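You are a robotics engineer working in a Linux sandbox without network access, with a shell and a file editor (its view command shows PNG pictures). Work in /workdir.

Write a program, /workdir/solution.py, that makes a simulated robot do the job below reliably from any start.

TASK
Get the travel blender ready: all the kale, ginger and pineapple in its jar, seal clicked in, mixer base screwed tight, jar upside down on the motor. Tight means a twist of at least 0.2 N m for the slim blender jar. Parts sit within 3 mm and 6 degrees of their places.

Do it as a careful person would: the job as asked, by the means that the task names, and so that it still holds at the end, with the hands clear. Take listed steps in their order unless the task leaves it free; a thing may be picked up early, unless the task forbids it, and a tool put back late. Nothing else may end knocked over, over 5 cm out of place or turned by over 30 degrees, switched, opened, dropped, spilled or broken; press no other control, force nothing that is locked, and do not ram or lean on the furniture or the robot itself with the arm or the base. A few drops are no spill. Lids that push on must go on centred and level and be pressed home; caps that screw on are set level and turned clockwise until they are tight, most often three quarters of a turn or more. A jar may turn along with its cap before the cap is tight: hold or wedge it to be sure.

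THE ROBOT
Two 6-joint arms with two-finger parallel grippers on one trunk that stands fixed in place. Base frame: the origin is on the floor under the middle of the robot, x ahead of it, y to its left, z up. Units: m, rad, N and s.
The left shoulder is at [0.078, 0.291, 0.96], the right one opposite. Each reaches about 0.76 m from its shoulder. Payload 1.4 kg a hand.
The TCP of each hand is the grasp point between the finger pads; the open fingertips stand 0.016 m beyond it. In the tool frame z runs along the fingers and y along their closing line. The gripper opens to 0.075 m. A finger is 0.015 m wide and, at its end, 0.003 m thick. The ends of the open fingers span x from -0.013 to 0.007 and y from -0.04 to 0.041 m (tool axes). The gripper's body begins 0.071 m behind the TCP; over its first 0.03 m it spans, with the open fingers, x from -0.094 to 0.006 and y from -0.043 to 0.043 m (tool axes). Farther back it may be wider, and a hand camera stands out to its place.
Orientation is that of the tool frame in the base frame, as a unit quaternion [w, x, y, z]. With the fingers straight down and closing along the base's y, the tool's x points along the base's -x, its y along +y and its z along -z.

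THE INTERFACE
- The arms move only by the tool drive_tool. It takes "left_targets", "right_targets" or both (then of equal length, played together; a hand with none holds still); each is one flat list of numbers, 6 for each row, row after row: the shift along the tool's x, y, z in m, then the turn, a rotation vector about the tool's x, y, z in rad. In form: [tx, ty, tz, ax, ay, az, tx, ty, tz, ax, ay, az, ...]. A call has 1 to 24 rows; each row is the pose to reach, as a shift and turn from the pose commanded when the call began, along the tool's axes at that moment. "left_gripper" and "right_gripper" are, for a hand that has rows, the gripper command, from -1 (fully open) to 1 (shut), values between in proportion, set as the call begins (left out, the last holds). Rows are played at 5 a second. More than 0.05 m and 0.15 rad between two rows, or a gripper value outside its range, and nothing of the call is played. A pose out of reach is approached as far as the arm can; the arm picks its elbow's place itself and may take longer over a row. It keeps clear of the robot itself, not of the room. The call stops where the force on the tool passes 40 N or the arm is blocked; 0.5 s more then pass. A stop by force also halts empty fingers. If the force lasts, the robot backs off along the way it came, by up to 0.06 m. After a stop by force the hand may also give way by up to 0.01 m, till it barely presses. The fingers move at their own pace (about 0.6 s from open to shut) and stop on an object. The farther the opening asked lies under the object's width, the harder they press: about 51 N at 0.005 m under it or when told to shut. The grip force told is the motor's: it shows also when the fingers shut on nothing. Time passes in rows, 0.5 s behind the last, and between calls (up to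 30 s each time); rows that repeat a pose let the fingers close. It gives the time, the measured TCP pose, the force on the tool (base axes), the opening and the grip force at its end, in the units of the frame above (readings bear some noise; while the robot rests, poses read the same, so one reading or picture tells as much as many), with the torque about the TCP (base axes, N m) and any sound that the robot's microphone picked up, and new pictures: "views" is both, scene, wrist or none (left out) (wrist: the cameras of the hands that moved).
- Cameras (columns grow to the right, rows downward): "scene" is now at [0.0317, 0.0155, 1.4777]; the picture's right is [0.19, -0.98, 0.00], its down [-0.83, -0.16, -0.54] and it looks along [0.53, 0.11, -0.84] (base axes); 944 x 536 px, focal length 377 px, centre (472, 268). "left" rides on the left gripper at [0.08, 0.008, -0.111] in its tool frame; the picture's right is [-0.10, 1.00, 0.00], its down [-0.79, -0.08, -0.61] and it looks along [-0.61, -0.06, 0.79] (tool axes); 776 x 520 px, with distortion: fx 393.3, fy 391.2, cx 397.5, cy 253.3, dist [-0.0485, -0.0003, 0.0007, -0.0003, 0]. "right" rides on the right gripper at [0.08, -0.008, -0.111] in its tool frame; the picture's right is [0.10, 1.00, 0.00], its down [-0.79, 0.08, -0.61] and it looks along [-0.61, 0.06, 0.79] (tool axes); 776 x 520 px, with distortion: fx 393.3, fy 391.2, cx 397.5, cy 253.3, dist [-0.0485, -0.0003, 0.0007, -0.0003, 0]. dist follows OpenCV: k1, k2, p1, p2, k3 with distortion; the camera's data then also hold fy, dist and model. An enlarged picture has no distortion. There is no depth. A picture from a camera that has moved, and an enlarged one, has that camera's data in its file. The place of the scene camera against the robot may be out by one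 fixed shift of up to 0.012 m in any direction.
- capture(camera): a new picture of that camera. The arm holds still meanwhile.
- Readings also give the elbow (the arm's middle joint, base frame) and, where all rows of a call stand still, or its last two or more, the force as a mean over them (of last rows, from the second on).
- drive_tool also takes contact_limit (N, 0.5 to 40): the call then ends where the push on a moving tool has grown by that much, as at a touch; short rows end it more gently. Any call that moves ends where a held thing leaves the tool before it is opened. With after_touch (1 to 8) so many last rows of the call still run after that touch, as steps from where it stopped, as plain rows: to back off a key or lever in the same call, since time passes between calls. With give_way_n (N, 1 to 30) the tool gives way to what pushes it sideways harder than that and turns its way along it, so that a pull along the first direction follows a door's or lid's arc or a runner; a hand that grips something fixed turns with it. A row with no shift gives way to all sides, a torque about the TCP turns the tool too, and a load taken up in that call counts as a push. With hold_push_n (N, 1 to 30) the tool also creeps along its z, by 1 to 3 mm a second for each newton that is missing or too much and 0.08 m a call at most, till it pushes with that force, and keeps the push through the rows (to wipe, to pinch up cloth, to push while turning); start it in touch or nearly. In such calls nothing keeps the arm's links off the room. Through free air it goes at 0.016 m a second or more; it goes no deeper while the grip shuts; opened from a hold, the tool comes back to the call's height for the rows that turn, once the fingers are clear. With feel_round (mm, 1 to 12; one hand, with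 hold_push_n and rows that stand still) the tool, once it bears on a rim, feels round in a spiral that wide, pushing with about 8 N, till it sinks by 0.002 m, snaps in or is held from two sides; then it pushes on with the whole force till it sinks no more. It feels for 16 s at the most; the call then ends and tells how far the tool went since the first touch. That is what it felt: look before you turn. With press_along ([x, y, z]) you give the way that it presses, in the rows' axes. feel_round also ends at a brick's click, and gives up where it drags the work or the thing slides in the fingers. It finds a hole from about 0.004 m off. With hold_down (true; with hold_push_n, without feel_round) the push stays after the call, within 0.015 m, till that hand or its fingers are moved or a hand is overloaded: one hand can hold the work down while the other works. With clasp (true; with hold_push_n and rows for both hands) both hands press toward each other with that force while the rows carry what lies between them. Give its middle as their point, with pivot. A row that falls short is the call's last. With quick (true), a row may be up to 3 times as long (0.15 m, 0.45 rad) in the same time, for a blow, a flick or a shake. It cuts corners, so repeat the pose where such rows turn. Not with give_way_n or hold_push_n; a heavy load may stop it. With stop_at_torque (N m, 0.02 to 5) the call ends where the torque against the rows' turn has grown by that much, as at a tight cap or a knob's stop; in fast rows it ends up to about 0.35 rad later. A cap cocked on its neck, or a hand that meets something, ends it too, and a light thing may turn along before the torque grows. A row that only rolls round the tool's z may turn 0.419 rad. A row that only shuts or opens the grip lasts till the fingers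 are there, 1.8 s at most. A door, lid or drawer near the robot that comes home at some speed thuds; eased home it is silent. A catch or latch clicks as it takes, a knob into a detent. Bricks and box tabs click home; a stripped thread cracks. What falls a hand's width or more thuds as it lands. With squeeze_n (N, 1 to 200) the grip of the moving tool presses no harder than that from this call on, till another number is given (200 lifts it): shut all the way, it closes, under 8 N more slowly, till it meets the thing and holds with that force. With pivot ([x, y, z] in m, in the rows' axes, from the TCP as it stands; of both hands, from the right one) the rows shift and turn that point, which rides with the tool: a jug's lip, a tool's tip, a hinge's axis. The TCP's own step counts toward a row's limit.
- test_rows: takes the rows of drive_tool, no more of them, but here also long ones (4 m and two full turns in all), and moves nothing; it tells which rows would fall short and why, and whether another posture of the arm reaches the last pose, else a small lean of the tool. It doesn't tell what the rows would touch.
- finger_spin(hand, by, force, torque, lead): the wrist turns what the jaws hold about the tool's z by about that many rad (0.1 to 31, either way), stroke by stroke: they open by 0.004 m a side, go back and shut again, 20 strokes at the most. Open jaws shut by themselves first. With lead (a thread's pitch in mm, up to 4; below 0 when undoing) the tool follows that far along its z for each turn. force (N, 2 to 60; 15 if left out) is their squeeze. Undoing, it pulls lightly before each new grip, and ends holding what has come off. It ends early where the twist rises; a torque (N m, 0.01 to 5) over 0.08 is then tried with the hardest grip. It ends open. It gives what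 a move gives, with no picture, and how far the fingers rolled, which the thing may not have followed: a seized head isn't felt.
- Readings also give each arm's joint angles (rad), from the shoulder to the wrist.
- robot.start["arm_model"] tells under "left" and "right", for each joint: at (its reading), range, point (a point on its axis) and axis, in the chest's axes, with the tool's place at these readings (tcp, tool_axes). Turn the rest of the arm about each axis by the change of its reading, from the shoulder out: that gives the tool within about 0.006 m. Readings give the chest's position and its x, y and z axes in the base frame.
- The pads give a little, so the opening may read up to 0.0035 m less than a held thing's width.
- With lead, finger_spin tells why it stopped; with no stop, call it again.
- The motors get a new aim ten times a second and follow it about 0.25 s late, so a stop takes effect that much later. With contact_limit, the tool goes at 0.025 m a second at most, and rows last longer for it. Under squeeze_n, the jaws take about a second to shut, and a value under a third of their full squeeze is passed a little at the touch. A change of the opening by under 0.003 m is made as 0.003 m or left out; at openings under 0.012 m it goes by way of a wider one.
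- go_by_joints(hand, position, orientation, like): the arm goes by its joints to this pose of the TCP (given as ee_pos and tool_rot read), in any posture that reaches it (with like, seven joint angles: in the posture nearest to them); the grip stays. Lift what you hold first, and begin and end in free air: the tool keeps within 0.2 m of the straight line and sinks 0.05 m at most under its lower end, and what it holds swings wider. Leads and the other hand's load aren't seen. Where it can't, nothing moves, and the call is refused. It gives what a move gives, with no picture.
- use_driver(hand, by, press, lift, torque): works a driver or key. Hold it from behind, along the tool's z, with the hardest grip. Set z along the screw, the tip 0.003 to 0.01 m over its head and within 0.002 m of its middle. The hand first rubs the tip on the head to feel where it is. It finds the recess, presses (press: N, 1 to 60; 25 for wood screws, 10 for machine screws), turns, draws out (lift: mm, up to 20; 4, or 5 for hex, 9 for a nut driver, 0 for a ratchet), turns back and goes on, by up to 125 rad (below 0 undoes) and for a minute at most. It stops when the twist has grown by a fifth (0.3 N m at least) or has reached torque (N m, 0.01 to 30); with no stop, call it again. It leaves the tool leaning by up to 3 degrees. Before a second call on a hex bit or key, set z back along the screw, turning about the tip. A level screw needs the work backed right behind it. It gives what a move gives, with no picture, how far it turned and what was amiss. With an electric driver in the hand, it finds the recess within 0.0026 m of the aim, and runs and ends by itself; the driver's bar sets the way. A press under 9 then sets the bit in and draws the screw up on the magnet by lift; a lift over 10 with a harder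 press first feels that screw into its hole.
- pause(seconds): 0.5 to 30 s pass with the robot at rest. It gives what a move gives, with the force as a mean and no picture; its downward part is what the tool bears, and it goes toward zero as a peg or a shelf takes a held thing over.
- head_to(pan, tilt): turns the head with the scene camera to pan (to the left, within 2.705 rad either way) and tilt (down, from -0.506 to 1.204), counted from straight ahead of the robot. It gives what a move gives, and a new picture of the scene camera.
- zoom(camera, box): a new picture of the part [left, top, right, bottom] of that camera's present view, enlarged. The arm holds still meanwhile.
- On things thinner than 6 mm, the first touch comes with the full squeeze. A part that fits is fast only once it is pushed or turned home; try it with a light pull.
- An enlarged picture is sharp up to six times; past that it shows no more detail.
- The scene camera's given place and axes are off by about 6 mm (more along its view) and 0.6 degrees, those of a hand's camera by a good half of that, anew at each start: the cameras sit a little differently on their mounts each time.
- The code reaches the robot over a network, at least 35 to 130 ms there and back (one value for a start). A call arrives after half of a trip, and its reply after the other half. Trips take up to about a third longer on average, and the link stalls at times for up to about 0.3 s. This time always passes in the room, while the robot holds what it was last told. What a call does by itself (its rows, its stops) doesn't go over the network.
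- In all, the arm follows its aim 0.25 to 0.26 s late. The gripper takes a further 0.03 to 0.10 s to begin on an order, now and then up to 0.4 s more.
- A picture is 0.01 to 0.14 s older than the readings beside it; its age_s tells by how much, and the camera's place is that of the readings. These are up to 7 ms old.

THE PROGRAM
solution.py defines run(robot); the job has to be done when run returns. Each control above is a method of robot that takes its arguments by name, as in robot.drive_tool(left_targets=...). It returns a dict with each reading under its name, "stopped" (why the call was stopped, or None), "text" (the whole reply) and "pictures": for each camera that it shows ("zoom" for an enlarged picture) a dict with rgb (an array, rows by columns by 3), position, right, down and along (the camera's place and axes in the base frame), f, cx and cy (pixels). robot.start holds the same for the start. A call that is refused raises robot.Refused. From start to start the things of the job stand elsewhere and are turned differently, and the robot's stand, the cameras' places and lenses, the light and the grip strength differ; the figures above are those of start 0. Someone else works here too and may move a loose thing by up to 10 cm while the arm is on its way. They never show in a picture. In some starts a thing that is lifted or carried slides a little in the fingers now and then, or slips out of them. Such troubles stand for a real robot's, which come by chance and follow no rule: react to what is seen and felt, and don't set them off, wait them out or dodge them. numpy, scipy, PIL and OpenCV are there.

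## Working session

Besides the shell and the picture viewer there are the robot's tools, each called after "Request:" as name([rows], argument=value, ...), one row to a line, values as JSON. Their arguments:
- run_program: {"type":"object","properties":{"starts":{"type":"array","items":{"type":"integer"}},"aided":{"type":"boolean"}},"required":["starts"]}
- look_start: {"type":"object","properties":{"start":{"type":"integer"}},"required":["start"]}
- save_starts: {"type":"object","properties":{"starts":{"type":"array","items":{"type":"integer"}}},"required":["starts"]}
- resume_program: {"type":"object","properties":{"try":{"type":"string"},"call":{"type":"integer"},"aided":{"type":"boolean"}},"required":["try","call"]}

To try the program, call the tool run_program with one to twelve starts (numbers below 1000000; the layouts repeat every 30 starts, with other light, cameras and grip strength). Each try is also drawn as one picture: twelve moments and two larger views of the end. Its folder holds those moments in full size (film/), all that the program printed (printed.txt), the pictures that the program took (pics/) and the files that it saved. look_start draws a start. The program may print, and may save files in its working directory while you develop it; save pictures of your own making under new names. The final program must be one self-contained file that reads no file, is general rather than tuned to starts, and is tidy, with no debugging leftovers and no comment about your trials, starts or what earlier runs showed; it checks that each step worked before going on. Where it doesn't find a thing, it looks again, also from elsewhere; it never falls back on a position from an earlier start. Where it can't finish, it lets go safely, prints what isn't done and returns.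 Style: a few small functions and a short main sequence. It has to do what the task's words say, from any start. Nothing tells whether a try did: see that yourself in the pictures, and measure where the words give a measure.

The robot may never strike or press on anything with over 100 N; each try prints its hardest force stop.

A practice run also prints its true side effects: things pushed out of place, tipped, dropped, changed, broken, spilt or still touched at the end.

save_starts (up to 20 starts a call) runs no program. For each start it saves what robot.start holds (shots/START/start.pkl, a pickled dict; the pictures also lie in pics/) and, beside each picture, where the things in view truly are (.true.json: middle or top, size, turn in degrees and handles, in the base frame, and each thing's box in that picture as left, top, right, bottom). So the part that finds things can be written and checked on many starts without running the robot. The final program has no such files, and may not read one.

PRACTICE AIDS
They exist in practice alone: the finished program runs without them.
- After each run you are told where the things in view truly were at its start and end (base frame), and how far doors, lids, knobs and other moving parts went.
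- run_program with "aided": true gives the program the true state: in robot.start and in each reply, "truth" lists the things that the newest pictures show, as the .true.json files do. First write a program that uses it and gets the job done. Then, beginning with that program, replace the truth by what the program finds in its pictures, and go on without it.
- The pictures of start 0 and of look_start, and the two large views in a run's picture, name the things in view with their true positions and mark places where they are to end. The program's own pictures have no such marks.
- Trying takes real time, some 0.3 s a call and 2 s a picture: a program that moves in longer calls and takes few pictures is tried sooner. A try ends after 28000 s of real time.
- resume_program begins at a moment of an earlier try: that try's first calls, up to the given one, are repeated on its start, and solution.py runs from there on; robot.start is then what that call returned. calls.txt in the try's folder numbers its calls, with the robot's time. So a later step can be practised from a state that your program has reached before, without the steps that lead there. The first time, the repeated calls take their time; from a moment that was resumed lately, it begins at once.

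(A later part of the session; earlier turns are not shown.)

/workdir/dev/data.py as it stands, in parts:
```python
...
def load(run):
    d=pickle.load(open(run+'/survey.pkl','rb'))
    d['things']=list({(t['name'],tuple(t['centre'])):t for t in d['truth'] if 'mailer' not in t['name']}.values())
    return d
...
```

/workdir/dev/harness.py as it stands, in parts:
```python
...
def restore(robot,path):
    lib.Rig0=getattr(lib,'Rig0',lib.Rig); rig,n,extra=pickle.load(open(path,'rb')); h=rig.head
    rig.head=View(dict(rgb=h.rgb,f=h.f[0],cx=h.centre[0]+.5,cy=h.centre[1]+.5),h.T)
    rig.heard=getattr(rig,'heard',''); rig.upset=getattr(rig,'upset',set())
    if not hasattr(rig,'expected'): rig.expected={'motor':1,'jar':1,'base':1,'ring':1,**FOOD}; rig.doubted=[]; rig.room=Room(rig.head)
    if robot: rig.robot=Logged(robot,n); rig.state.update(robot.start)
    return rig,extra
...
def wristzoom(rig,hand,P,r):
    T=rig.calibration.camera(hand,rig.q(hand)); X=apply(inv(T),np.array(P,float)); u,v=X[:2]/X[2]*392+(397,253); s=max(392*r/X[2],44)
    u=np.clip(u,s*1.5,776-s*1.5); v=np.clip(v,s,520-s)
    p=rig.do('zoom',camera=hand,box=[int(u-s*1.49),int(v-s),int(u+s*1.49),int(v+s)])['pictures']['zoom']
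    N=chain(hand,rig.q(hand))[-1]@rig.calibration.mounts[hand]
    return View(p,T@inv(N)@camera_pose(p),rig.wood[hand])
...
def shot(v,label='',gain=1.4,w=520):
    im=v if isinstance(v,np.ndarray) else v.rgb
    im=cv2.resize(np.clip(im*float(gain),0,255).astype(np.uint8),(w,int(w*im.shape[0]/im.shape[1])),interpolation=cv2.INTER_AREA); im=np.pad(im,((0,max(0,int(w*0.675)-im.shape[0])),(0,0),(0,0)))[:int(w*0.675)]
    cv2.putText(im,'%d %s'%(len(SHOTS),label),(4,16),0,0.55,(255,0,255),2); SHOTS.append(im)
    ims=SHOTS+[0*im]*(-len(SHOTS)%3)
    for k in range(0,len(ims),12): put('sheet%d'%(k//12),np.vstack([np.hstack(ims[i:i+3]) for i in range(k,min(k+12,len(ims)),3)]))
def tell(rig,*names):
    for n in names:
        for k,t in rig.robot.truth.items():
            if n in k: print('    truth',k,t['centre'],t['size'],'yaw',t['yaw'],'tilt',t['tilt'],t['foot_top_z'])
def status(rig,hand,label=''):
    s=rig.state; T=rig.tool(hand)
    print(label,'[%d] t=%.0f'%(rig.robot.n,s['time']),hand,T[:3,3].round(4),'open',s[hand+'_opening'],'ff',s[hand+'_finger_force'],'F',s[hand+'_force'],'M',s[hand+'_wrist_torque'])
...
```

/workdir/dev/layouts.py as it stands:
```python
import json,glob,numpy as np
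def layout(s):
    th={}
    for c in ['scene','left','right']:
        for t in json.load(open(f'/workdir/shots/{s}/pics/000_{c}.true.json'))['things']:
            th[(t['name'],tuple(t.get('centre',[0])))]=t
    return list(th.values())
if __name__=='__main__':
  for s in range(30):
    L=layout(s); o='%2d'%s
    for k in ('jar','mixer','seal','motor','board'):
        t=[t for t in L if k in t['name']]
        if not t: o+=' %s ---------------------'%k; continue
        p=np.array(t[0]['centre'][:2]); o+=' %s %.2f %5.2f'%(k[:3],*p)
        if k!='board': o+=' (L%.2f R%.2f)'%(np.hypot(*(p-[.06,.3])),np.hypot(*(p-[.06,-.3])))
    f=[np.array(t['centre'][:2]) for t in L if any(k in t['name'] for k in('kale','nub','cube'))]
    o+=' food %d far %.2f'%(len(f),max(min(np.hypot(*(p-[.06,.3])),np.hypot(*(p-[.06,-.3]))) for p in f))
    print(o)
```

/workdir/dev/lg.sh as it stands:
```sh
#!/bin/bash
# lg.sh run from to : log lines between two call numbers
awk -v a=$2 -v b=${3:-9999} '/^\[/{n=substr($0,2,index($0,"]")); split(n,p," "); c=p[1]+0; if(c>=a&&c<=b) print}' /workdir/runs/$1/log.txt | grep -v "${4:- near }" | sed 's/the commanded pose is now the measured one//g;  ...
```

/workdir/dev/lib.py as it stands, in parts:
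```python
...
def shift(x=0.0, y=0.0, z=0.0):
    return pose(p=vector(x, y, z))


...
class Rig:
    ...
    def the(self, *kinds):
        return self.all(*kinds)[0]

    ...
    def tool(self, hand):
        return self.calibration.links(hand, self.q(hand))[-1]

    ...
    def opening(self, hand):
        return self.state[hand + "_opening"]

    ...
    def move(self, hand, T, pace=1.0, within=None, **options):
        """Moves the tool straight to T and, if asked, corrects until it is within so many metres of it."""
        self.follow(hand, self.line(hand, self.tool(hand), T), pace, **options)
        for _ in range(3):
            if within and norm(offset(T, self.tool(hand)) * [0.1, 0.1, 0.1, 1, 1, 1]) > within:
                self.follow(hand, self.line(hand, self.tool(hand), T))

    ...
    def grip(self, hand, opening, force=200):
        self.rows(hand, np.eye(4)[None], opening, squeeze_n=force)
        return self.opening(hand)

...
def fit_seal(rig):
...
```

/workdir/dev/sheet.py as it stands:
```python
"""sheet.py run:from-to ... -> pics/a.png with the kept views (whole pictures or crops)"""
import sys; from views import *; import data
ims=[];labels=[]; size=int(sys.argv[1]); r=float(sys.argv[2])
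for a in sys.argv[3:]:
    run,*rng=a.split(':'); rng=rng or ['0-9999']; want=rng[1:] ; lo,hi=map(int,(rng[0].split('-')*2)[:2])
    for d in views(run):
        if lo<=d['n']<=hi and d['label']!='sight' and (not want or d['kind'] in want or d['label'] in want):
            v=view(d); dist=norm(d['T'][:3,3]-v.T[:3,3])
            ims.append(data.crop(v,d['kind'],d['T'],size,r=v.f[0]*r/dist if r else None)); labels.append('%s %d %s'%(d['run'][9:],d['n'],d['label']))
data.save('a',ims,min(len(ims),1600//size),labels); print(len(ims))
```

```bash
cd /workdir/dev; for s in 150 151 152 153 154 157 158 159; do echo == $s; grep -n -A22 -m1 "lay_seal" /workdir/runs/043_start$s/log.txt | grep -v " near " | sed 's/the commanded pose is now the measured one//g; s/  */ /g' | cut -c1-200 | grep -E "grasp|close_on|sank|fit ring|hold|drive"; done; python3 - <<'E'
import json,glob
f=sorted(glob.glob('/workdir/shots/*/pics/*scene*.true.json'))[0]
for t in json.load(open(f)) if isinstance(json.load(open(f)),list) else json.load(open(f))['things']:
    if 'rest' in t['name'] or 'seal' in t['name']: print(t)
E
```

```text
== 150
140-[259 380s] grasp right ring@[ 0.711 -0.101 0.755] T[ 0.701 -0.126 0.769] z[ 0.78 0.09 -0.61] 
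142-[263 390s] fit ring 0.81 moved [ 0. 0. 0. -2.2 0.5 0. ] err [-3. 3. 1.]
143-[263 390s] close_on right ring@[ 0.709 -0.101 0.755] T[ 0.699 -0.126 0.769] z[ 0.78 0.09 -0.61] 
144-[271 404s] sank [ 7.815 2.05 -3.936]
150-[281 412s] hold ring [0.79 0.87 0.87 0.78]
151-[281 412s] hold moved 2.3 before err [ 9. -0. -1.] after err [ 8. 2. -2.]
== 151
111-[233 337s] grasp right ring@[ 0.735 -0.055 0.755] T[ 0.717 -0.081 0.768] z[ 0.81 0.17 -0.56] 
113-[237 348s] fit ring 0.81 moved [ 0. 0. 0. -0.9 -0. 0. ] err [-2. 0. 1.]
114-[237 348s] close_on right ring@[ 0.734 -0.055 0.755] T[ 0.716 -0.081 0.768] z[ 0.81 0.17 -0.56] 
115-[246 364s] sank [ 7.248 3.076 -5.493]
121-[257 373s] hold ring [-0.01 0.83 0.85 0.72]
122-[257 373s] hold moved 9.5 before err [10. 9. -7.] after err [ 3. 10. -0.]
== 152
131-[247 367s] grasp right ring@[ 0.531 -0.083 0.755] T[ 0.518 -0.103 0.772] z[ 0.31 -0.1 -0.94] 
133-[251 376s] fit ring 0.81 moved [ 0. 0. 0. -0.3 1.2 0. ] err [0. 2. 1.]
134-[251 376s] close_on right ring@[ 0.531 -0.081 0.755] T[ 0.518 -0.102 0.772] z[ 0.31 -0.1 -0.94] 
135-[258 388s] sank [ 1.377 -0.393 -4.825]
141-[268 396s] hold ring [0.71 0.68 0.69 0.66]
142-[268 396s] hold moved 0.0 before err [ 0. 1. -1.] after err [ 0. 1. -1.]
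== 153
126-[235 318s] grasp right ring@[ 0.669 -0.019 0.755] T[ 0.663 -0.045 0.77 ] z[ 0.71 0.17 -0.68] 
128-[239 327s] fit ring 0.81 moved [ 0. 0. 0. -0.6 -0.2 0. ] err [-1. 2. 1.]
129-[239 327s] close_on right ring@[ 0.668 -0.019 0.755] T[ 0.662 -0.045 0.77 ] z[ 0.71 0.17 -0.68] 
130-[246 340s] sank [ 11.99 3.609 -13.028]
136-[257 350s] hold ring [0. 0.86 0.86 0.82]
137-[257 350s] hold moved 6.1 before err [0. 6. 2.] after err [1. 0. 1.]
== 154
182-[293 431s] grasp right ring@[ 0.726 -0.18 0.755] T[ 0.712 -0.203 0.769] z[ 0.77 -0.02 -0.64] 
184-[297 441s] fit ring 0.80 moved [ 0. 0. 0. -1.3 0.3 0. ] err [-2. 3. 1.]
185-[297 441s] close_on right ring@[ 0.724 -0.179 0.755] T[ 0.711 -0.203 0.769] z[ 0.77 -0.02 -0.64] 
186-[304 454s] sank [ 7.9 0.418 -5.927]
192-[315 463s] hold ring [-0.1 0.87 0.86 0.84]
193-[315 463s] hold moved 7.5 before err [8. 5. 3.] after err [2. 1. 0.]
== 157
110-[222 310s] grasp right ring@[ 0.721 -0.123 0.755] T[ 0.713 -0.148 0.77 ] z[ 0.7 0.12 -0.7 ] 
112-[226 319s] fit ring 0.80 moved [ 0. 0. 0. -0.8 -0.2 0. ] err [-2. -0. 1.]
113-[226 319s] close_on right ring@[ 0.72 -0.123 0.755] T[ 0.713 -0.148 0.77 ] z[ 0.7 0.12 -0.7 ] 
114-[230 329s] sank [ 8.473 2. -6.298]
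120-[239 338s] hold ring [-0.05 0.78 0.79 0.82]
121-[239 338s] hold moved 6.9 before err [-3. 6. 1.] after err [ 1. 0. -1.]
== 158
112-[226 335s] grasp left ring@[ 0.683 -0.045 0.755] T[ 0.676 -0.017 0.769] z[ 0.76 -0.28 -0.59] 
114-[230 345s] fit ring 0.79 moved [ 0. 0. 0. -1.6 1.2 0. ] err [-4. 2. 1.]
115-[230 345s] close_on left ring@[ 0.682 -0.044 0.755] T[ 0.674 -0.016 0.769] z[ 0.76 -0.28 -0.59] 
116-[234 356s] sank [ 8.459 -5.462 -7.318]
117-[241 364s] ! close_on call 241 the fingers did not close on the ring
125-[248 371s] grasp left ring@[ 0.667 -0.038 0.755] T[ 0.664 -0.011 0.769] z[ 0.73 -0.27 -0.63] 
127-[251 380s] fit ring 0.80 moved [ 0. 0. 0. -1.3 1. 0. ] err [-4. 2. 1.]
128-[251 380s] close_on left ring@[ 0.666 -0.037 0.755] T[ 0.662 -0.01 0.769] z[ 0.73 -0.27 -0.63] 
129-[258 394s] sank [ 7.375 -5.176 -8.238]
130-[265 402s] ! close_on call 265 the fingers did not close on the ring
== 159
127-[245 362s] grasp right ring@[ 0.652 -0.078 0.755] T[ 0.629 -0.067 0.771] z[ 0.46 0.4 -0.79] 
129-[249 371s] fit ring 0.81 moved [ 0. 0. 0. 0.8 -0.2 0. ] err [-1. 2. 1.]
130-[249 371s] close_on right ring@[ 0.653 -0.078 0.755] T[ 0.63 -0.067 0.771] z[ 0.46 0.4 -0.79] 
131-[259 386s] sank [ 4.761 1.205 -3.221]
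137-[269 393s] hold ring [0.16 0.81 0.81 0.78]
138-[269 393s] hold moved 4.3 before err [3. 5. 1.] after err [ 1. 1. -0.]
{'name': 'seal ring', 'centre': [0.714, -0.105, 0.757], 'size': [0.054, 0.052, 0.004], 'yaw': -28.0, 'tilt': 0, 'foot_top_z': [0.755, 0.759], 'box': [561, 195, 583, 211]}
```

```bash
cd /workdir/dev; python3 sheet.py 400 0.06 043_start150:200-300:ring 043_start151:200-260:ring 043_start153:200-300:ring 043_start154:200-260:ring; grep -n '"rest"' bak2/p3_outlines.py
```

```text
9
35:    "rest": [(block(0.08, 0.072, 0.004), "edge", 1)] + [(block(0.07, 0.008, 0.011, at=(0, y, 0.004)), "edge", 0.5) for y in (-0.012, 0.012)],
```

View /workdir/pics/a.png

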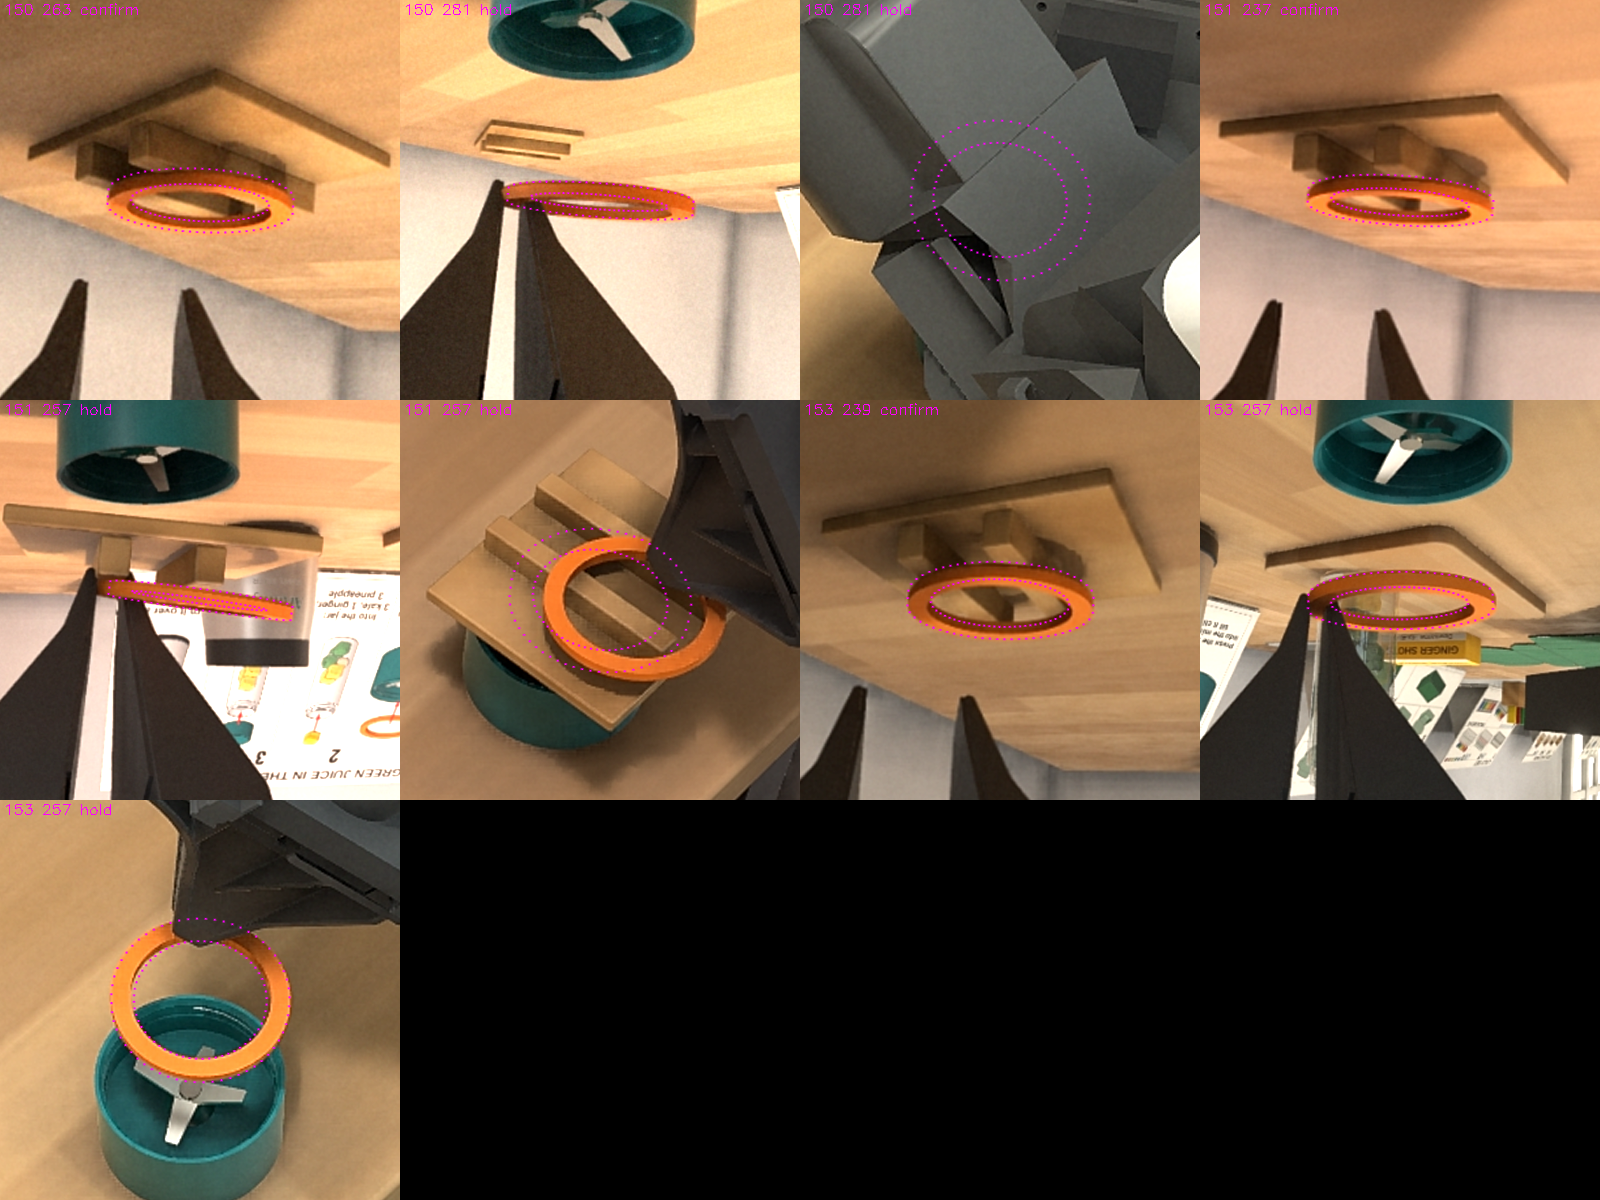

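```bash
cd /workdir/dev; cat p5_calibration.py; grep -h -E "sank|set down|seat \[" /workdir/runs/04[123]_*/log.txt | sed 's/  */ /g' | awk '{$1="";$2="";print}' | sort | head -50
```

```text
# ---------------------------------------------------------------- calibration by the grain of the table

SLACK = np.repeat([0.003, 0.0007], 3)
HEAD_SPREAD = np.repeat([0.008, 0.006], 3)
ARM_SPREAD = np.r_[0.008, 0.01, 0.01, 0.05, 0.05, 0.05, np.repeat([0.004, 0.0025, 0.004], 3), 0.01, 0.003, 0.003]
TIP_CORNERS = np.array([[0.005, -0.0396, 0.016], [0.005, 0.0396, 0.016]])


def patterns(views, poses, ground, bare, scales):
    """The grain on the ground as each view shows it, and where both see bare wood."""
    for view, T in zip(views, poses):
        bare = bare & (view.sample("wood", ground, T) > 0.99)
    return *(grain(view.sample("light", ground, T), bare, *scales) for view, T in zip(views, poses)), bare


def align_roughly(view, head, guesses, ground, bare):
    """The guess of the camera's pose that suits the head camera's map best, shifted along the table to fit."""
    ground, bare, margin = ground[::2, ::2], bare[::2, ::2], 14
    mapped = np.pad(patterns([head], [head.T], ground, bare, (1, 4))[0], margin)
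    found = []
    for T in guesses:
        seen, mask = patterns([view], [T], ground, bare, (1, 4))
        scores = cv2.matchTemplate(mapped, seen, cv2.TM_CCORR) / np.sqrt(mask.sum() + 1)
        steps = np.subtract(np.unravel_index(scores.argmax(), scores.shape), margin)
        found.append((scores.max(), shift(*steps * 2 * MAP_STEP) @ T))
    return max(found, key=lambda f: f[0])[1]


def align(view, head, T, ground, bare):
    """The poses of both cameras at which their pictures of the grain agree, the weights of that finding, and its quality."""
    poses, stiffness = np.array([T, head.T]), np.diag(np.repeat([100, 300, 400, 600], 3))
    for scales in [(3, 9)] * 3 + [(2, 6)] * 3 + [(1.1, 4)] * 6:
        a, b, mask = patterns([view, head], poses, ground, bare, scales)
        a, b = (p / np.sqrt(blur(p * p, 9) + 1e-3) for p in (a, b))
        likeness = blur(a * b, 9)
        used = grow(mask, -1) & (likeness > 0)
        gx, gy = (g[used] for g in np.gradient((a + b) / 2, MAP_STEP))
        columns = []
        for sign, pose_ in zip((1, -1), poses):
            ray = ground[used] - pose_[:3, 3]
            slope = sign * vector(gx, gy, -(gx * ray[:, 0] + gy * ray[:, 1]) / ray[:, 2])
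            columns += [np.cross(ray, slope), slope]
        weight = (likeness / np.sqrt(1 + (a - b) ** 2))[used, None] / 4
        J, miss = np.hstack(columns) * weight, (a - b)[used] * weight[:, 0]
        poses = nudge(poses, 1.5 * np.linalg.solve(J.T @ J + stiffness ** 2, J.T @ miss).reshape(2, 6))
    weights = np.linalg.qr(np.r_[np.c_[J[:, :6], J], np.eye(18)[:6] / SLACK[:, None], np.zeros((12, 18))], mode="r")[6:, 6:]
    return poses, weights, np.sum(likeness[mask]) / (mask.sum() + 1500)


def find_fingertips(views, mount):
    """The rays to the open fingers' outermost corners, which are dark in all the pictures."""
    light, lens = np.percentile([view.map("light") for view in views], 70, 0), views[0]
    tips = []
    for u, v in np.int32(lens.project(TIP_CORNERS, mount)):
        patch = cv2.resize(np.exp(light[v - 25:v + 25, u - 25:u + 25]), None, fx=4, fy=4)
        rows, columns = np.nonzero(largest(patch < np.percentile(patch, [3, 70]).mean()))
        end = rows < rows.min() + 12
        tips.append(np.array([columns[end].mean(), rows[end].mean() - 7]) / 4 + (u - 25.375, v - 25.375))
    return cv2.undistortPoints((np.array(tips)[:, None] - lens.centre) / lens.f, np.eye(3), lens.dist)[:, 0]


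class Calibration:
    """The errors of the head camera's place and, for each arm, of its joints, its camera's mount and its stand."""

    def __init__(self, head, mounts):
        self.nominal_head, self.mounts, self.matches = head, mounts, {hand: [] for hand in SIDE}
        self.fingertips = {}
        self.spread = np.r_[HEAD_SPREAD, ARM_SPREAD, ARM_SPREAD]
        self.x = self.prior = 0 * self.spread
        self.covariance = np.diag(self.spread ** 2)

    def errors(self, hand, x=None):
        joint, mount, stand = np.reshape((self.x if x is None else x)[6:], (2, 3, 6))[int(hand == "right")]
        return joint, twist(mount), twist(stand, np.array([0.06, 0.3 * SIDE[hand], 0.96]))

    def head(self, x=None):
        return nudge(self.nominal_head, (self.x if x is None else x)[:6])

    def links(self, hand, q, x=None):
        joint, _, stand = self.errors(hand, x)
        return [stand @ link for link in chain(hand, q + joint)]

    def camera(self, hand, q, x=None):
        return self.links(hand, q, x)[-1] @ self.mounts[hand] @ self.errors(hand, x)[1]

    def joints(self, hand, T):
        """The joint readings at which the tool is truly at T, and the least margin to a joint's limit."""
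        joint, _, stand = self.errors(hand)
        q, stretch = joints(hand, inv(stand) @ T)
        q = q - joint
        return q, np.minimum(np.minimum(q - LOW, HIGH - q).min(-1), stretch)

    def misfit(self, x):
        misses = [(x - self.prior) / self.spread]
        for hand in SIDE:
            if self.matches[hand]:
                q, poses, weights = map(np.array, zip(*self.matches[hand]))
                miss = np.einsum("nij,nj->ni", weights, np.c_[offset(self.camera(hand, q, x), poses[:, 0]), offset(self.head(x), poses[:, 1])])
                misses.append((miss / (1 + np.sum(miss ** 2, 1, keepdims=True) / 25) ** 0.25).ravel())
        for hand, rays in self.fingertips.items():
            tips = apply(inv(self.mounts[hand] @ self.errors(hand, x)[1]), TIP_CORNERS)
            misses.append((tips[:, :2] / tips[:, 2:] - rays).ravel() / 0.0018)
        return np.concatenate(misses)

    def add(self, hand, q, view, head, room):
        """Matches a picture of a hand camera to the head camera's map and, if it fits, learns from it."""
        near = room.bare & (view.sample("wood", room.ground) > 0) & (norm(room.ground - view.T[:3, 3]) < 0.5)
        if near.sum() < 2000:
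            return
        window = tuple(slice(i.min(), i.max()) for i in np.nonzero(grow(near, 12)))
        ground, bare = room.ground[window], room.bare[window]
        draws = RANDOM.multivariate_normal(self.x, self.covariance, (40, 20, 8, 2)[min(len(self.matches[hand]), 3)])
        T = align_roughly(view, head, [view.T] + [self.camera(hand, q, x) for x in draws], ground, bare)
        poses, weights, quality = align(view, head, T, ground, bare)
        if quality > 0.3:
            self.matches[hand].append((q, poses, weights))
            self.adjust()
            return self.matches[hand][-1]

    def adjust(self):
        for _ in range(3):
            miss = self.misfit(self.x)
            J = np.transpose([self.misfit(self.x + step) - miss for step in 1e-6 * np.eye(len(self.x))]) / 1e-6
            self.covariance = inv(J.T @ J)
            self.x = self.x - self.covariance @ J.T @ miss

    def fix_head(self):
        """From now on the head camera's pose stays, so that places once measured stay true."""
        self.prior[:6], self.spread[:6] = self.x[:6], 1e-6

    def matched_camera(self, hand, q, poses, weights):
        """The camera's pose with what one match tells beyond the model."""
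        T = self.camera(hand, q)
        miss = weights @ np.r_[offset(T, poses[0]), offset(self.head(), poses[1])]
        return nudge(T, -SLACK ** 2 * (weights[:, :6].T @ miss))
  108s] set down [ 0.354 -1.867 -1.436]
  113s] set down [-1.273 -0.181 -0.335]
  114s] set down [ 0.615 1.507 -3.298]
  115s] set down [ 5.896 -1.326 -3.815]
  116s] set down [ 2.211 -2.058 -2.155]
  120s] set down [ 2.087 1.842 -3.095]
  134s] set down [ 0.494 0.631 -1.024]
  134s] set down [ 2.144 -2.07 -2.645]
  140s] set down [-4.2 -3.1 -1.764]
  sank [ 0.593 -0.351 -4.698]
  sank [ 1.377 -0.393 -4.825]
  sank [ 11.99 3.609 -13.028]
  sank [ 4.761 1.205 -3.221]
  sank [ 7.248 3.076 -5.493]
  sank [ 7.375 -5.176 -8.238]
  sank [ 7.815 2.05 -3.936]
  sank [ 7.9 0.418 -5.927]
  sank [ 8.459 -5.462 -7.318]
  sank [ 8.473 2. -6.298]
  seat [ 0.298 -0.528 3.146]
  seat [ 0.534 -0.568 3.613]
  seat [ 1.187 -0.26 5.397]
  seat [ 1.82 -2.56 -2.236]
  seat [ 2.81 0.837 -0.763]
  seat [ 4.435 -1.108 -2.487]
  seat [-0.021 -0.397 -2.235]
  seat [-1.792 -1.874 2.447]
  set down [ 0.275 -2.292 -1.087]
  set down [ 1.11 0.495 -2.218]
  set down [ 2.498 0.89 -3.982]
  set down [ 2.67 -0.246 -1.19 ]
  set down [-0.057 -1.092 1.44 ]
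  set down [-0.758 -2.953 -1.887]
  set down [-2.854 -0.946 -1.584]
```

```bash
cd /workdir/runs; for d in 03[2-9]_* 04[0-2]_*; do [ -f $d/log.txt ] || continue; n=$(grep -c "lay_seal" $d/log.txt); [ $n -gt 0 ] && echo "$d lay=$n $(grep -m1 'close_on.*ring' $d/log.txt | sed 's/.*z\[/z[/') $(grep -E '! .*(ring|seal)' $d/log.txt | sed 's/.*call//' | head -2 | tr '\n' ';')"; done; cd /workdir/dev; python3 layouts.py | cut -c1-220 | head -34
```

```text
034_start130 lay=1 z[ 0.41  0.3  -0.86]  
034_start131 lay=1 z[ 0.24 -0.19 -0.95]  
034_start132 lay=1 z[ 0.58  0.14 -0.81]  
034_start133 lay=6 z[ 0.18 -0.03 -0.98]   252 the fingers did not close on the ring; 270 the fingers did not close on the ring;
034_start134 lay=2 z[ 0.67 -0.17 -0.72]   123 the ring has been moved; 274 the fingers did not close on the ring;
034_start136 lay=1 z[ 0.53  0.18 -0.83]  
034_start138 lay=2 z[-0.02 -0.18 -0.98]   252 the right arm was stopped: stopped in row 1 (right hand): the held thing left the tool; the commanded pose is now the measured one; 313 the ring was not found;
037_start139 lay=1 z[ 0.52 -0.07 -0.85]  
037_start140 lay=5 z[ 0.07 -0.24 -0.97]   270 the fingers did not close on the ring; 289 the right hand lost its hold;
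037_start141 lay=1 z[ 0.72  0.34 -0.6 ]  
037_start142 lay=7 z[ 0.26 -0.02 -0.97]   267 the fingers did not close on the ring; 291 the fingers did not close on the ring;
037_start143 lay=2 z[ 0.37  0.18 -0.91]   250 the fingers did not close on the ring;
037_start144 lay=3 z[ 0.32 -0.04 -0.95]   239 the fingers did not close on the ring; 265 the right hand lost its hold;
037_start145 lay=1 z[ 0.67  0.12 -0.73]  
037_start146 lay=1 z[ 0.59 -0.18 -0.79]  
037_start147 lay=2 z[ 0.12  0.4  -0.91]   239 the fingers did not close on the ring;
037_start149 lay=3 z[ 0.45 -0.05 -0.89]   259 the right hand lost its hold; 271 the ring is not on the base;
 0 jar 0.68  0.04 (L0.67 R0.71) mix 0.50 -0.09 (L0.59 R0.49) sea 0.71 -0.10 (L0.77 R0.68) mot 0.55  0.14 (L0.51 R0.66) boa 0.34  0.22 food 7 far 0.47
 1 jar 0.61  0.02 (L0.61 R0.64) mix 0.48 -0.11 (L0.58 R0.46) sea 0.73 -0.06 (L0.76 R0.72) mot 0.55  0.14 (L0.51 R0.66) boa 0.34  0.22 food 7 far 0.50
 2 jar 0.60  0.06 (L0.59 R0.64) mix 0.40  0.12 (L0.39 R0.54) sea 0.53 -0.09 (L0.61 R0.52) mot 0.51  0.17 (L0.47 R0.65) boa 0.30  0.26 food 7 far 0.60
 3 jar 0.58  0.06 (L0.57 R0.63) mix 0.49  0.01 (L0.52 R0.53) sea 0.68 -0.02 (L0.70 R0.68) mot 0.55  0.21 (L0.50 R0.71) boa 0.34  0.27 food 7 far 0.44
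 4 jar 0.64 -0.02 (L0.66 R0.64) mix 0.54 -0.16 (L0.66 R0.50) sea 0.73 -0.18 (L0.82 R0.68) mot 0.55  0.07 (L0.54 R0.61) boa 0.34  0.15 food 7 far 0.67
 5 jar 0.65 -0.01 (L0.67 R0.66) mix 0.55 -0.03 (L0.59 R0.56) sea 0.57 -0.16 (L0.69 R0.53) mot 0.55  0.14 (L0.51 R0.66) boa 0.35  0.21 food 6 far 0.48
 6 jar 0.59  0.01 (L0.60 R0.61) mix 0.31 -0.04 (L0.42 R0.36) sea 0.58 -0.21 (L0.73 R0.53) mot 0.51  0.10 (L0.49 R0.61) boa 0.30  0.18 food 7 far 0.54
 7 jar 0.64  0.02 (L0.64 R0.66) mix 0.31  0.06 (L0.35 R0.44) sea 0.72 -0.12 (L0.78 R0.68) mot 0.55  0.14 (L0.51 R0.66) boa 0.34  0.22 food 7 far 0.52
 8 jar 0.61  0.21 (L0.56 R0.75) mix 0.50  0.32 (L0.44 R0.76) sea 0.69 -0.05 (L0.72 R0.68) mot 0.51  0.17 (L0.47 R0.65) boa 0.31  0.24 food 7 far 0.55
 9 jar 0.65  0.14 (L0.61 R0.73) mix 0.51  0.04 (L0.52 R0.57) sea 0.65 -0.08 (L0.70 R0.63) mot 0.55  0.21 (L0.50 R0.71) boa 0.33  0.29 food 7 far 0.43
10 jar 0.53  0.05 (L0.53 R0.58) mix 0.43 -0.05 (L0.51 R0.45) sea 0.63 -0.06 (L0.68 R0.62) mot 0.48  0.14 (L0.45 R0.60) boa 0.27  0.22 food 7 far 0.57
11 jar 0.73 -0.05 (L0.75 R0.71) mix 0.57 -0.15 (L0.68 R0.53) sea 0.59 -0.29 (L0.80 R0.53) mot 0.58  0.03 (L0.59 R0.62) boa 0.33  0.12 food 7 far 0.52
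12 jar 0.68  0.01 (L0.68 R0.69) mix 0.51 -0.16 (L0.64 R0.47) sea 0.65 -0.09 (L0.70 R0.62) mot 0.55  0.07 (L0.54 R0.61) boa 0.34  0.15 food 7 far 0.48
13 jar 0.57 -0.41 (L0.87 R0.52) mix 0.34 -0.39 (L0.74 R0.29) sea 0.50 -0.54 (L0.95 R0.50) mot 0.54 -0.24 (L0.72 R0.48) boa 0.45 -0.04 food 7 far 0.59
14 jar 0.68  0.14 (L0.65 R0.76) mix 0.48 -0.05 (L0.54 R0.49) sea 0.68  0.00 (L0.68 R0.69) mot 0.55  0.21 (L0.50 R0.71) boa 0.33  0.27 food 7 far 0.54
15 jar 0.65  0.09 (L0.62 R0.70) mix 0.50  0.02 (L0.52 R0.55) sea 0.62 -0.10 (L0.69 R0.59) mot 0.51  0.17 (L0.47 R0.65) boa 0.30  0.25 food 7 far 0.58
16 jar 0.55 -0.00 (L0.57 R0.57) mix 0.54 -0.22 (L0.70 R0.48) sea 0.64 -0.06 (L0.69 R0.63) mot 0.51  0.10 (L0.49 R0.61) boa 0.30  0.18 food 7 far 0.49
17 jar 0.66  0.01 (L0.66 R0.67) mix 0.41 -0.07 (L0.51 R0.42) sea 0.65 -0.15 (L0.75 R0.61) mot 0.55  0.14 (L0.51 R0.66) boa 0.33  0.26 food 7 far 0.54
18 jar 0.37 -0.53 (L0.89 R0.39) mix 0.55 -0.58 (L1.01 R0.57) seal --------------------- mot 0.43 -0.39 (L0.79 R0.39) boa 0.33 -0.14 food 6 far 0.46
19 jar 0.71 -0.07 (L0.75 R0.69) mix 0.51 -0.10 (L0.61 R0.49) sea 0.67 -0.23 (L0.81 R0.61) mot 0.62  0.07 (L0.61 R0.67) boa 0.41  0.15 food 7 far 0.53
20 jar 0.66 -0.05 (L0.70 R0.65) mix 0.70 -0.27 (L0.86 R0.64) sea 0.58 -0.22 (L0.74 R0.53) mot 0.55  0.07 (L0.54 R0.61) boa 0.31  0.18 food 7 far 0.48
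21 jar 0.66 -0.01 (L0.67 R0.67) mix 0.49 -0.14 (L0.62 R0.46) sea 0.73 -0.12 (L0.79 R0.69) mot 0.55  0.07 (L0.54 R0.61) boa 0.34  0.15 food 7 far 0.53
22 jar 0.52 -0.23 (L0.70 R0.47) mix 0.37 -0.23 (L0.61 R0.32) sea 0.44 -0.40 (L0.80 R0.39) motor --------------------- board --------------------- food 7 far 0.53
23 jar 0.66  0.12 (L0.62 R0.73) mix 0.47 -0.09 (L0.57 R0.46) sea 0.56  0.04 (L0.57 R0.61) mot 0.51  0.17 (L0.47 R0.65) boa 0.30  0.26 food 7 far 0.46
24 jar 0.57 -0.06 (L0.63 R0.56) mix 0.26  0.02 (L0.34 R0.38) sea 0.55 -0.18 (L0.69 R0.50) mot 0.51  0.10 (L0.49 R0.61) boa 0.31  0.16 food 7 far 0.62
25 jar 0.61  0.06 (L0.60 R0.66) mix 0.47 -0.01 (L0.51 R0.50) sea 0.68 -0.07 (L0.72 R0.66) mot 0.55  0.14 (L0.51 R0.66) boa 0.34  0.22 food 7 far 0.44
26 jar 0.57  0.05 (L0.57 R0.62) mix 0.69  0.15 (L0.65 R0.77) sea 0.64 -0.07 (L0.69 R0.62) mot 0.51  0.17 (L0.47 R0.65) boa 0.30  0.26 food 7 far 0.42
27 jar 0.68  0.05 (L0.67 R0.71) mix 0.36  0.01 (L0.42 R0.43) sea 0.60 -0.18 (L0.72 R0.56) mot 0.55  0.14 (L0.51 R0.66) boa 0.34  0.22 food 7 far 0.51
28 jar 0.63  0.02 (L0.64 R0.65) mix 0.52 -0.23 (L0.70 R0.46) sea 0.57 -0.14 (L0.67 R0.53) mot 0.51  0.10 (L0.49 R0.61) boa 0.32  0.19 food 7 far 0.44
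29 jar 0.65 -0.02 (L0.67 R0.65) mix 0.21  0.08 (L0.26 R0.41) sea 0.62 -0.19 (L0.74 R0.57) mot 0.51  0.10 (L0.49 R0.61) boa 0.30  0.18 food 7 far 0.45
```

```bash
cd /workdir/dev; ./lg.sh 043_start155 262 316 | cut -c1-150; echo; ./lg.sh 043_start156 205 222; grep -i -E "someone|moved by" -r /workdir/runs/034_start134/*.txt | head -5; ls /workdir/runs/034_start134
```

```text
[267 366s] truth seal ring [0.384, -0.021, 0.761] [0.054, 0.052, 0.004] yaw 96.0 tilt 0 [0.759, 0.763]
[267 366s] truth small mixer base [0.385, -0.021, 0.758] [0.06, 0.06, 0.036] yaw -179.0 tilt 0 [0.74, 0.776]
[267 366s] press_seal 
[267 366s] plan press the seal in 1.00
[271 375s] fit base 0.81 moved [0. 0. 0. 0.8 0.2 0. ] err [ 1. -0. 1.]
[272 375s] sweep_rim left base@[ 0.383 -0.018 0.74 ] 
[281 387s] truth seal ring [0.384, -0.024, 0.761] [0.054, 0.052, 0.004] yaw 95.0 tilt 0 [0.759, 0.763]
[281 387s] truth small mixer base [0.384, -0.023, 0.758] [0.06, 0.06, 0.036] yaw -179.0 tilt 0 [0.74, 0.776]
[281 387s] sweep_rim left base@[ 0.383 -0.018 0.74 ] 
[293 403s] truth seal ring [0.385, -0.023, 0.761] [0.054, 0.052, 0.004] yaw 98.0 tilt 0 [0.759, 0.763]
[293 403s] truth small mixer base [0.385, -0.023, 0.758] [0.06, 0.06, 0.036] yaw -177.0 tilt 0 [0.74, 0.776]
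[296 406s] fit base 0.85 moved [ 0. 0. 0. -1.2 -0.1 0. ] err [-1. 2. 1.]
[303 416s] [303] drive_tool {'hold_push_n': 16, 'press_along': [0.2154669001976837, -0.0008162619701193476, 0.9765108031330721]} -> None heard: snap
[305 422s] CHECKPOINT fit_seal call 305
[305 422s] free_hands 
[308 433s] survey 
[313 433s] things rest@[ 0.566 -0.156 0.74 ] motor@[0.546 0.142 0.74 ] jar@[0.417 0.187 0.752] base@[0.61 0.158 0.776]
[313 433s] screw_base 
[313 433s] plan screw the base on 0.68
[313 433s] fetch left base@[0.61 0.158 0.776] T[0. 0. 0.008] z[0. 0. 1.] 
[313 433s] plan take the base -0.64
[313 433s] ! fetch call 313 there is no room to take the base
[313 433s] Trying again, since there is no room to take the base.
[313 433s] free_hands 
[314 440s] survey 

[212 345s] in hand kale err [ 2. -0. 3.] open 0.0266 5.2
[215 349s] fit jar 0.11 moved [0. 0. 0. 0.4 0.3 0. ] err [ 1. -1. 1.]
[215 349s] ! put_in call 215 the jar is not where it was seen
[215 349s] Trying again, since the jar is not where it was seen.
[215 349s] free_hands 
[216 352s] put_down left 
[216 352s] plan put the kale down -6.47
[216 352s] ! put_down call 216 there is no room to put the kale down
[216 352s] Trying again, since there is no room to put the kale down.
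[216 352s] free_hands 
[217 355s] put_down left 
[217 355s] plan put the kale down -6.98
[217 355s] ! put_down call 217 there is no room to put the kale down
[217 355s] Trying again, since there is no room to put the kale down.
[217 355s] free_hands 
[218 357s] put_down left 
[218 357s] plan put the kale down -7.52
[218 357s] ! put_down call 218 there is no room to put the kale down
[218 357s] Trying again, since there is no room to put the kale down.
[218 357s] free_hands 
[219 359s] put_down left 
[219 359s] plan put the kale down -8.12
[219 359s] ! put_down call 219 there is no room to put the kale down
[219 359s] Trying again, since there is no room to put the kale down.
[219 359s] free_hands 
[220 362s] put_down left 
[220 362s] plan put the kale down -7.80
[220 362s] ! put_down call 220 there is no room to put the kale down
[220 362s] Trying again, since there is no room to put the kale down.
[220 362s] free_hands 
[221 364s] put_down left 
[221 364s] plan put the kale down -7.92
[221 364s] ! put_down call 221 there is no room to put the kale down
[221 364s] Trying again, since there is no room to put the kale down.
[221 364s] free_hands 
[222 366s] put_down left 
[222 366s] plan put the kale down -6.70
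[222 366s] ! put_down call 222 there is no room to put the kale down
[222 366s] Trying again, since there is no room to put the kale down.
[222 366s] Not done: filling the jar, clicking the seal in, screwing the base tight, setting the jar on the motor.
[222 366s] free_hands 
cal.pkl
calls.txt
crops0.png
crops1.png
fill_jar.pkl
film
film.png
fit_seal.pkl
log.txt
pics
printed.txt
screw_base.pkl
solution.py
views.pkl
```

```bash
cd /workdir/runs/043_start155; ls pics | awk -F_ '$1+0>=292 && $1+0<=316' | grep png | tr '\n' ' '; sed -n '296,310p' calls.txt | cut -c1-260; cat ../../dev/filmcrop.py | head -20
```

```text
292_zoom.png 302_zoom.png 305_left.png 306_zoom.png 307_left.png 296 406.9 s zoom
297 408.1 s drive_tool
298 408.9 s drive_tool
299 409.7 s drive_tool
300 410.5 s drive_tool
301 413.5 s drive_tool
302 416.5 s drive_tool
303 419.5 s drive_tool
304 420.4 s drive_tool
305 421.6 s drive_tool
306 423.3 s pause
307 428.9 s drive_tool
308 433.0 s drive_tool
309 433.1 s capture
310 433.2 s zoom
import sys,glob,cv2,numpy as np
run=glob.glob('/workdir/runs/'+sys.argv[1])[0]; fs=sorted(glob.glob(run+'/film/*.png')); ims=[]
for f in fs:
    im=cv2.imread(f); h,w=im.shape[:2]; im=im[int(h*.1):int(h*.8),int(w*.25):int(w*.75)]; im=cv2.resize(np.clip(im*1.4,0,255).astype(np.uint8),(400,316)); cv2.putText(im,f[-8:-4],(3,15),0,.6,(255,0,255),2); ims.append(im)
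ims+=[0*ims[0]]*(-len(ims)%4); cv2.imwrite('/workdir/pics/film.png',np.vstack([np.hstack(ims[i:i+4]) for i in range(0,len(ims),4)]))
```

```bash
cd /workdir/dev; python3 filmcrop.py 043_start155; python3 - <<'E'
import cv2,numpy as np,glob
fs=sorted(glob.glob('/workdir/runs/043_start155/film/*.png')); print([f.split('/')[-1] for f in fs])
a=cv2.imread(fs[7]); b=cv2.imread(fs[-1]); c=cv2.imread('/workdir/runs/043_start155/pics/305_left.png'); d=cv2.imread('/workdir/runs/043_start155/pics/307_left.png')
r=lambda i:cv2.resize(np.clip(i*1.3,0,255).astype(np.uint8),(700,420))
cv2.imwrite('/workdir/pics/a.png',np.vstack([np.hstack([r(a),r(b)]),np.hstack([r(c),r(d)])]))
E
```

```text
['00_0s.png', '01_27s.png', '02_79s.png', '03_121s.png', '04_187s.png', '05_260s.png', '06_362s.png', '07_464s.png', '08_579s.png', '09_662s.png', '10_719s.png', '11_778s.png']
```

View /workdir/pics/a.png

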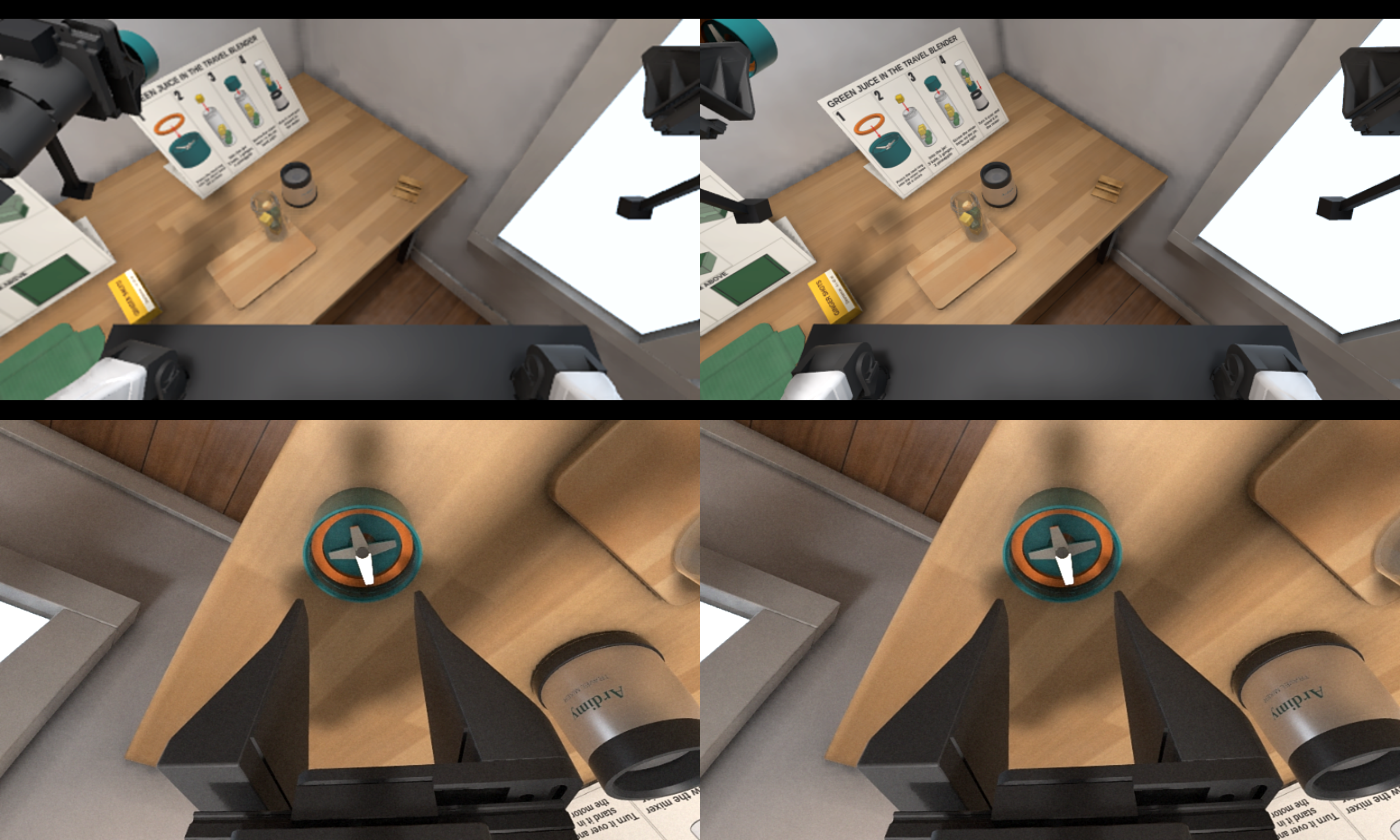

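```bash
cd /workdir; cp solution.py dev/stub.py; cat > solution.py <<'E'
import sys; sys.path.insert(0,'/workdir/dev')
from harness import *
def run(robot):
    rig,_=restore(robot,'/workdir/runs/043_start155/fit_seal.pkl'); h='left'; base=rig.the('base')
    def see(l):
        status(rig,h,l); shot(wristzoom(rig,h,base.at+[0,0,0.03],0.04),l); tell(rig,'mixer')
    see('pressed')
    rig.grip(h,0.0378); see('closed')
    T=rig.tool(h); rig.move(h,shift(z=0.01)@T,0.5); see('up10')
    rig.grip(h,0.034,5); see('34')
    rig.move(h,shift(z=0.03)@T,0.5); see('up30')
E
```

```text
(no output)
```

Request:
resume_program(try="043_start155", call=303, aided=true)

```text
start 155: the program ran to its end; ended at 425 s after 9 calls; force stops 0; side effects: tb base is still touched; tb seal is still touched; picture: runs/044_start155/film.png
truly, at the start (base frame, m): small mixer base middle [0.55, -0.031, 0.758], turned -137.0 degrees; pineapple cube middle [0.269, 0.375, 0.752], turned 65.0 degrees; pineapple cube middle [0.319, 0.184, 0.764], turned -54.0 degrees; pineapple cube middle [0.457, 0.048, 0.752], turned 149.0 degrees; ginger nub middle [0.472, -0.05, 0.751], turned -136.0 degrees; kale wad middle [0.482, 0.284, 0.752], turned -81.0 degrees; kale wad middle [0.438, 0.33, 0.752], turned 24.0 degrees; kale wad middle [0.291, 0.1, 0.752], turned -99.0 degrees; seal ring middle [0.569, -0.161, 0.757], turned -24.0 degrees; slim blender jar middle [0.65, -0.015, 0.817], turned 130.0 degrees; small chopping board middle [0.348, 0.212, 0.746], turned -47.0 degrees; travel blender motor middle [0.548, 0.138, 0.791], turned -45.0 degrees; ginger shot pack middle [0.244, 0.477, 0.758], turned 43.0 degrees
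truly, at the end (base frame, m): small mixer base middle [0.383, -0.022, 0.783], turned -177.0 degrees; pineapple cube middle [0.421, 0.185, 0.768], turned -25.0 degrees; pineapple cube middle [0.426, 0.178, 0.791], turned 5.0 degrees; pineapple cube middle [0.408, 0.192, 0.836], turned -121.0 degrees; ginger nub middle [0.434, 0.188, 0.855], turned -174.0 degrees; kale wad middle [0.428, 0.175, 0.834], turned -125.0 degrees; kale wad middle [0.429, 0.194, 0.813], turned 105.0 degrees; kale wad middle [0.409, 0.178, 0.812], turned 2.0 degrees; seal ring middle [0.383, -0.022, 0.785], turned 98.0 degrees; slim blender jar middle [0.42, 0.186, 0.829], turned 154.0 degrees; travel blender motor middle [0.548, 0.138, 0.791], turned -45.0 degrees; small chopping board middle [0.348, 0.212, 0.746], turned -47.0 degrees; drying rest middle [0.57, -0.161, 0.747], turned -25.0 degrees
truly, parts that move: green mailer lid turns from 90 (shut) to 0 (open) degrees: -0 at the start, -0 to -0 on the way, -0 at the end; green mailer back wall turns from 90 (shut) to 0 (open) degrees: -0 at the start, -0 to -0 on the way, -0 at the end; green mailer tuck flap turns from 90 (shut) to 0 (open) degrees: 0 at the start, 0 to 0 on the way, 0 at the end
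pressed [305] t=420 left [ 0.3818 -0.0121  0.7737] open 0.0408 ff 0.0 F [-0.4, 1.3, 17.7] M [0.1, 0.09, -0.04]
    truth small mixer base [0.385, -0.023, 0.758] [0.06, 0.06, 0.036] yaw -177.0 tilt 0 [0.74, 0.776]
closed [307] t=421 left [ 0.3821 -0.0126  0.7737] open 0.036 ff 2.0 F [0.4, 0.6, 17.6] M [0.09, 0.17, -0.05]
    truth small mixer base [0.385, -0.023, 0.758] [0.06, 0.06, 0.036] yaw -177.0 tilt 0 [0.74, 0.776]
up10 [309] t=422 left [ 0.3829 -0.0125  0.7758] open 0.036 ff 3.0 F [1.0, -1.7, 2.9] M [0.11, 0.06, 0.03]
    truth small mixer base [0.385, -0.023, 0.758] [0.06, 0.06, 0.036] yaw -177.0 tilt 0 [0.74, 0.776]
34 [311] t=424 left [ 0.3826 -0.0135  0.7764] open 0.036 ff 6.0 F [0.5, -0.6, 3.4] M [0.04, 0.06, -0.02]
    truth small mixer base [0.385, -0.023, 0.758] [0.06, 0.06, 0.036] yaw -177.0 tilt 0 [0.74, 0.776]
up30 [313] t=425 left [ 0.3816 -0.0114  0.8002] open 0.036 ff 5.2 F [-3.0, 1.8, -0.2] M [-0.02, -0.06, 0.01]
    truth small mixer base [0.383, -0.022, 0.783] [0.06, 0.06, 0.036] yaw -177.0 tilt 0 [0.764, 0.801]
```

```bash
cd /workdir; cat > solution.py <<'E'
import sys; sys.path.insert(0,'/workdir/dev')
from harness import *
def run(robot):
    rig,_=restore(robot,'/workdir/runs/043_start155/fit_seal.pkl'); h='left'; base=rig.the('base')
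    def see(l):
        status(rig,h,l); shot(wristzoom(rig,h,base.at+[0,0,0.03],0.04),l); tell(rig,'mixer')
    see('pressed'); T=rig.tool(h)
    rig.move(h,shift(z=0.025)@T,0.5); see('up25')
    for o in (0.0378,0.041,0.039,0.0445,0.041,0.038): rig.grip(h,o); print(o,rig.opening(h),rig.state[h+'_finger_force'])
    rig.grip(h,0.0445); rig.grip(h,0.041)
    rig.move(h,T,0.5,within=0.001); see('down')
    rig.grip(h,0.0378); see('378')
    rig.grip(h,rig.opening(h)+0.003); see('+3')
    rig.move(h,shift(z=0.025)@T,0.5); see('up25')
E
```

```text
(no output)
```

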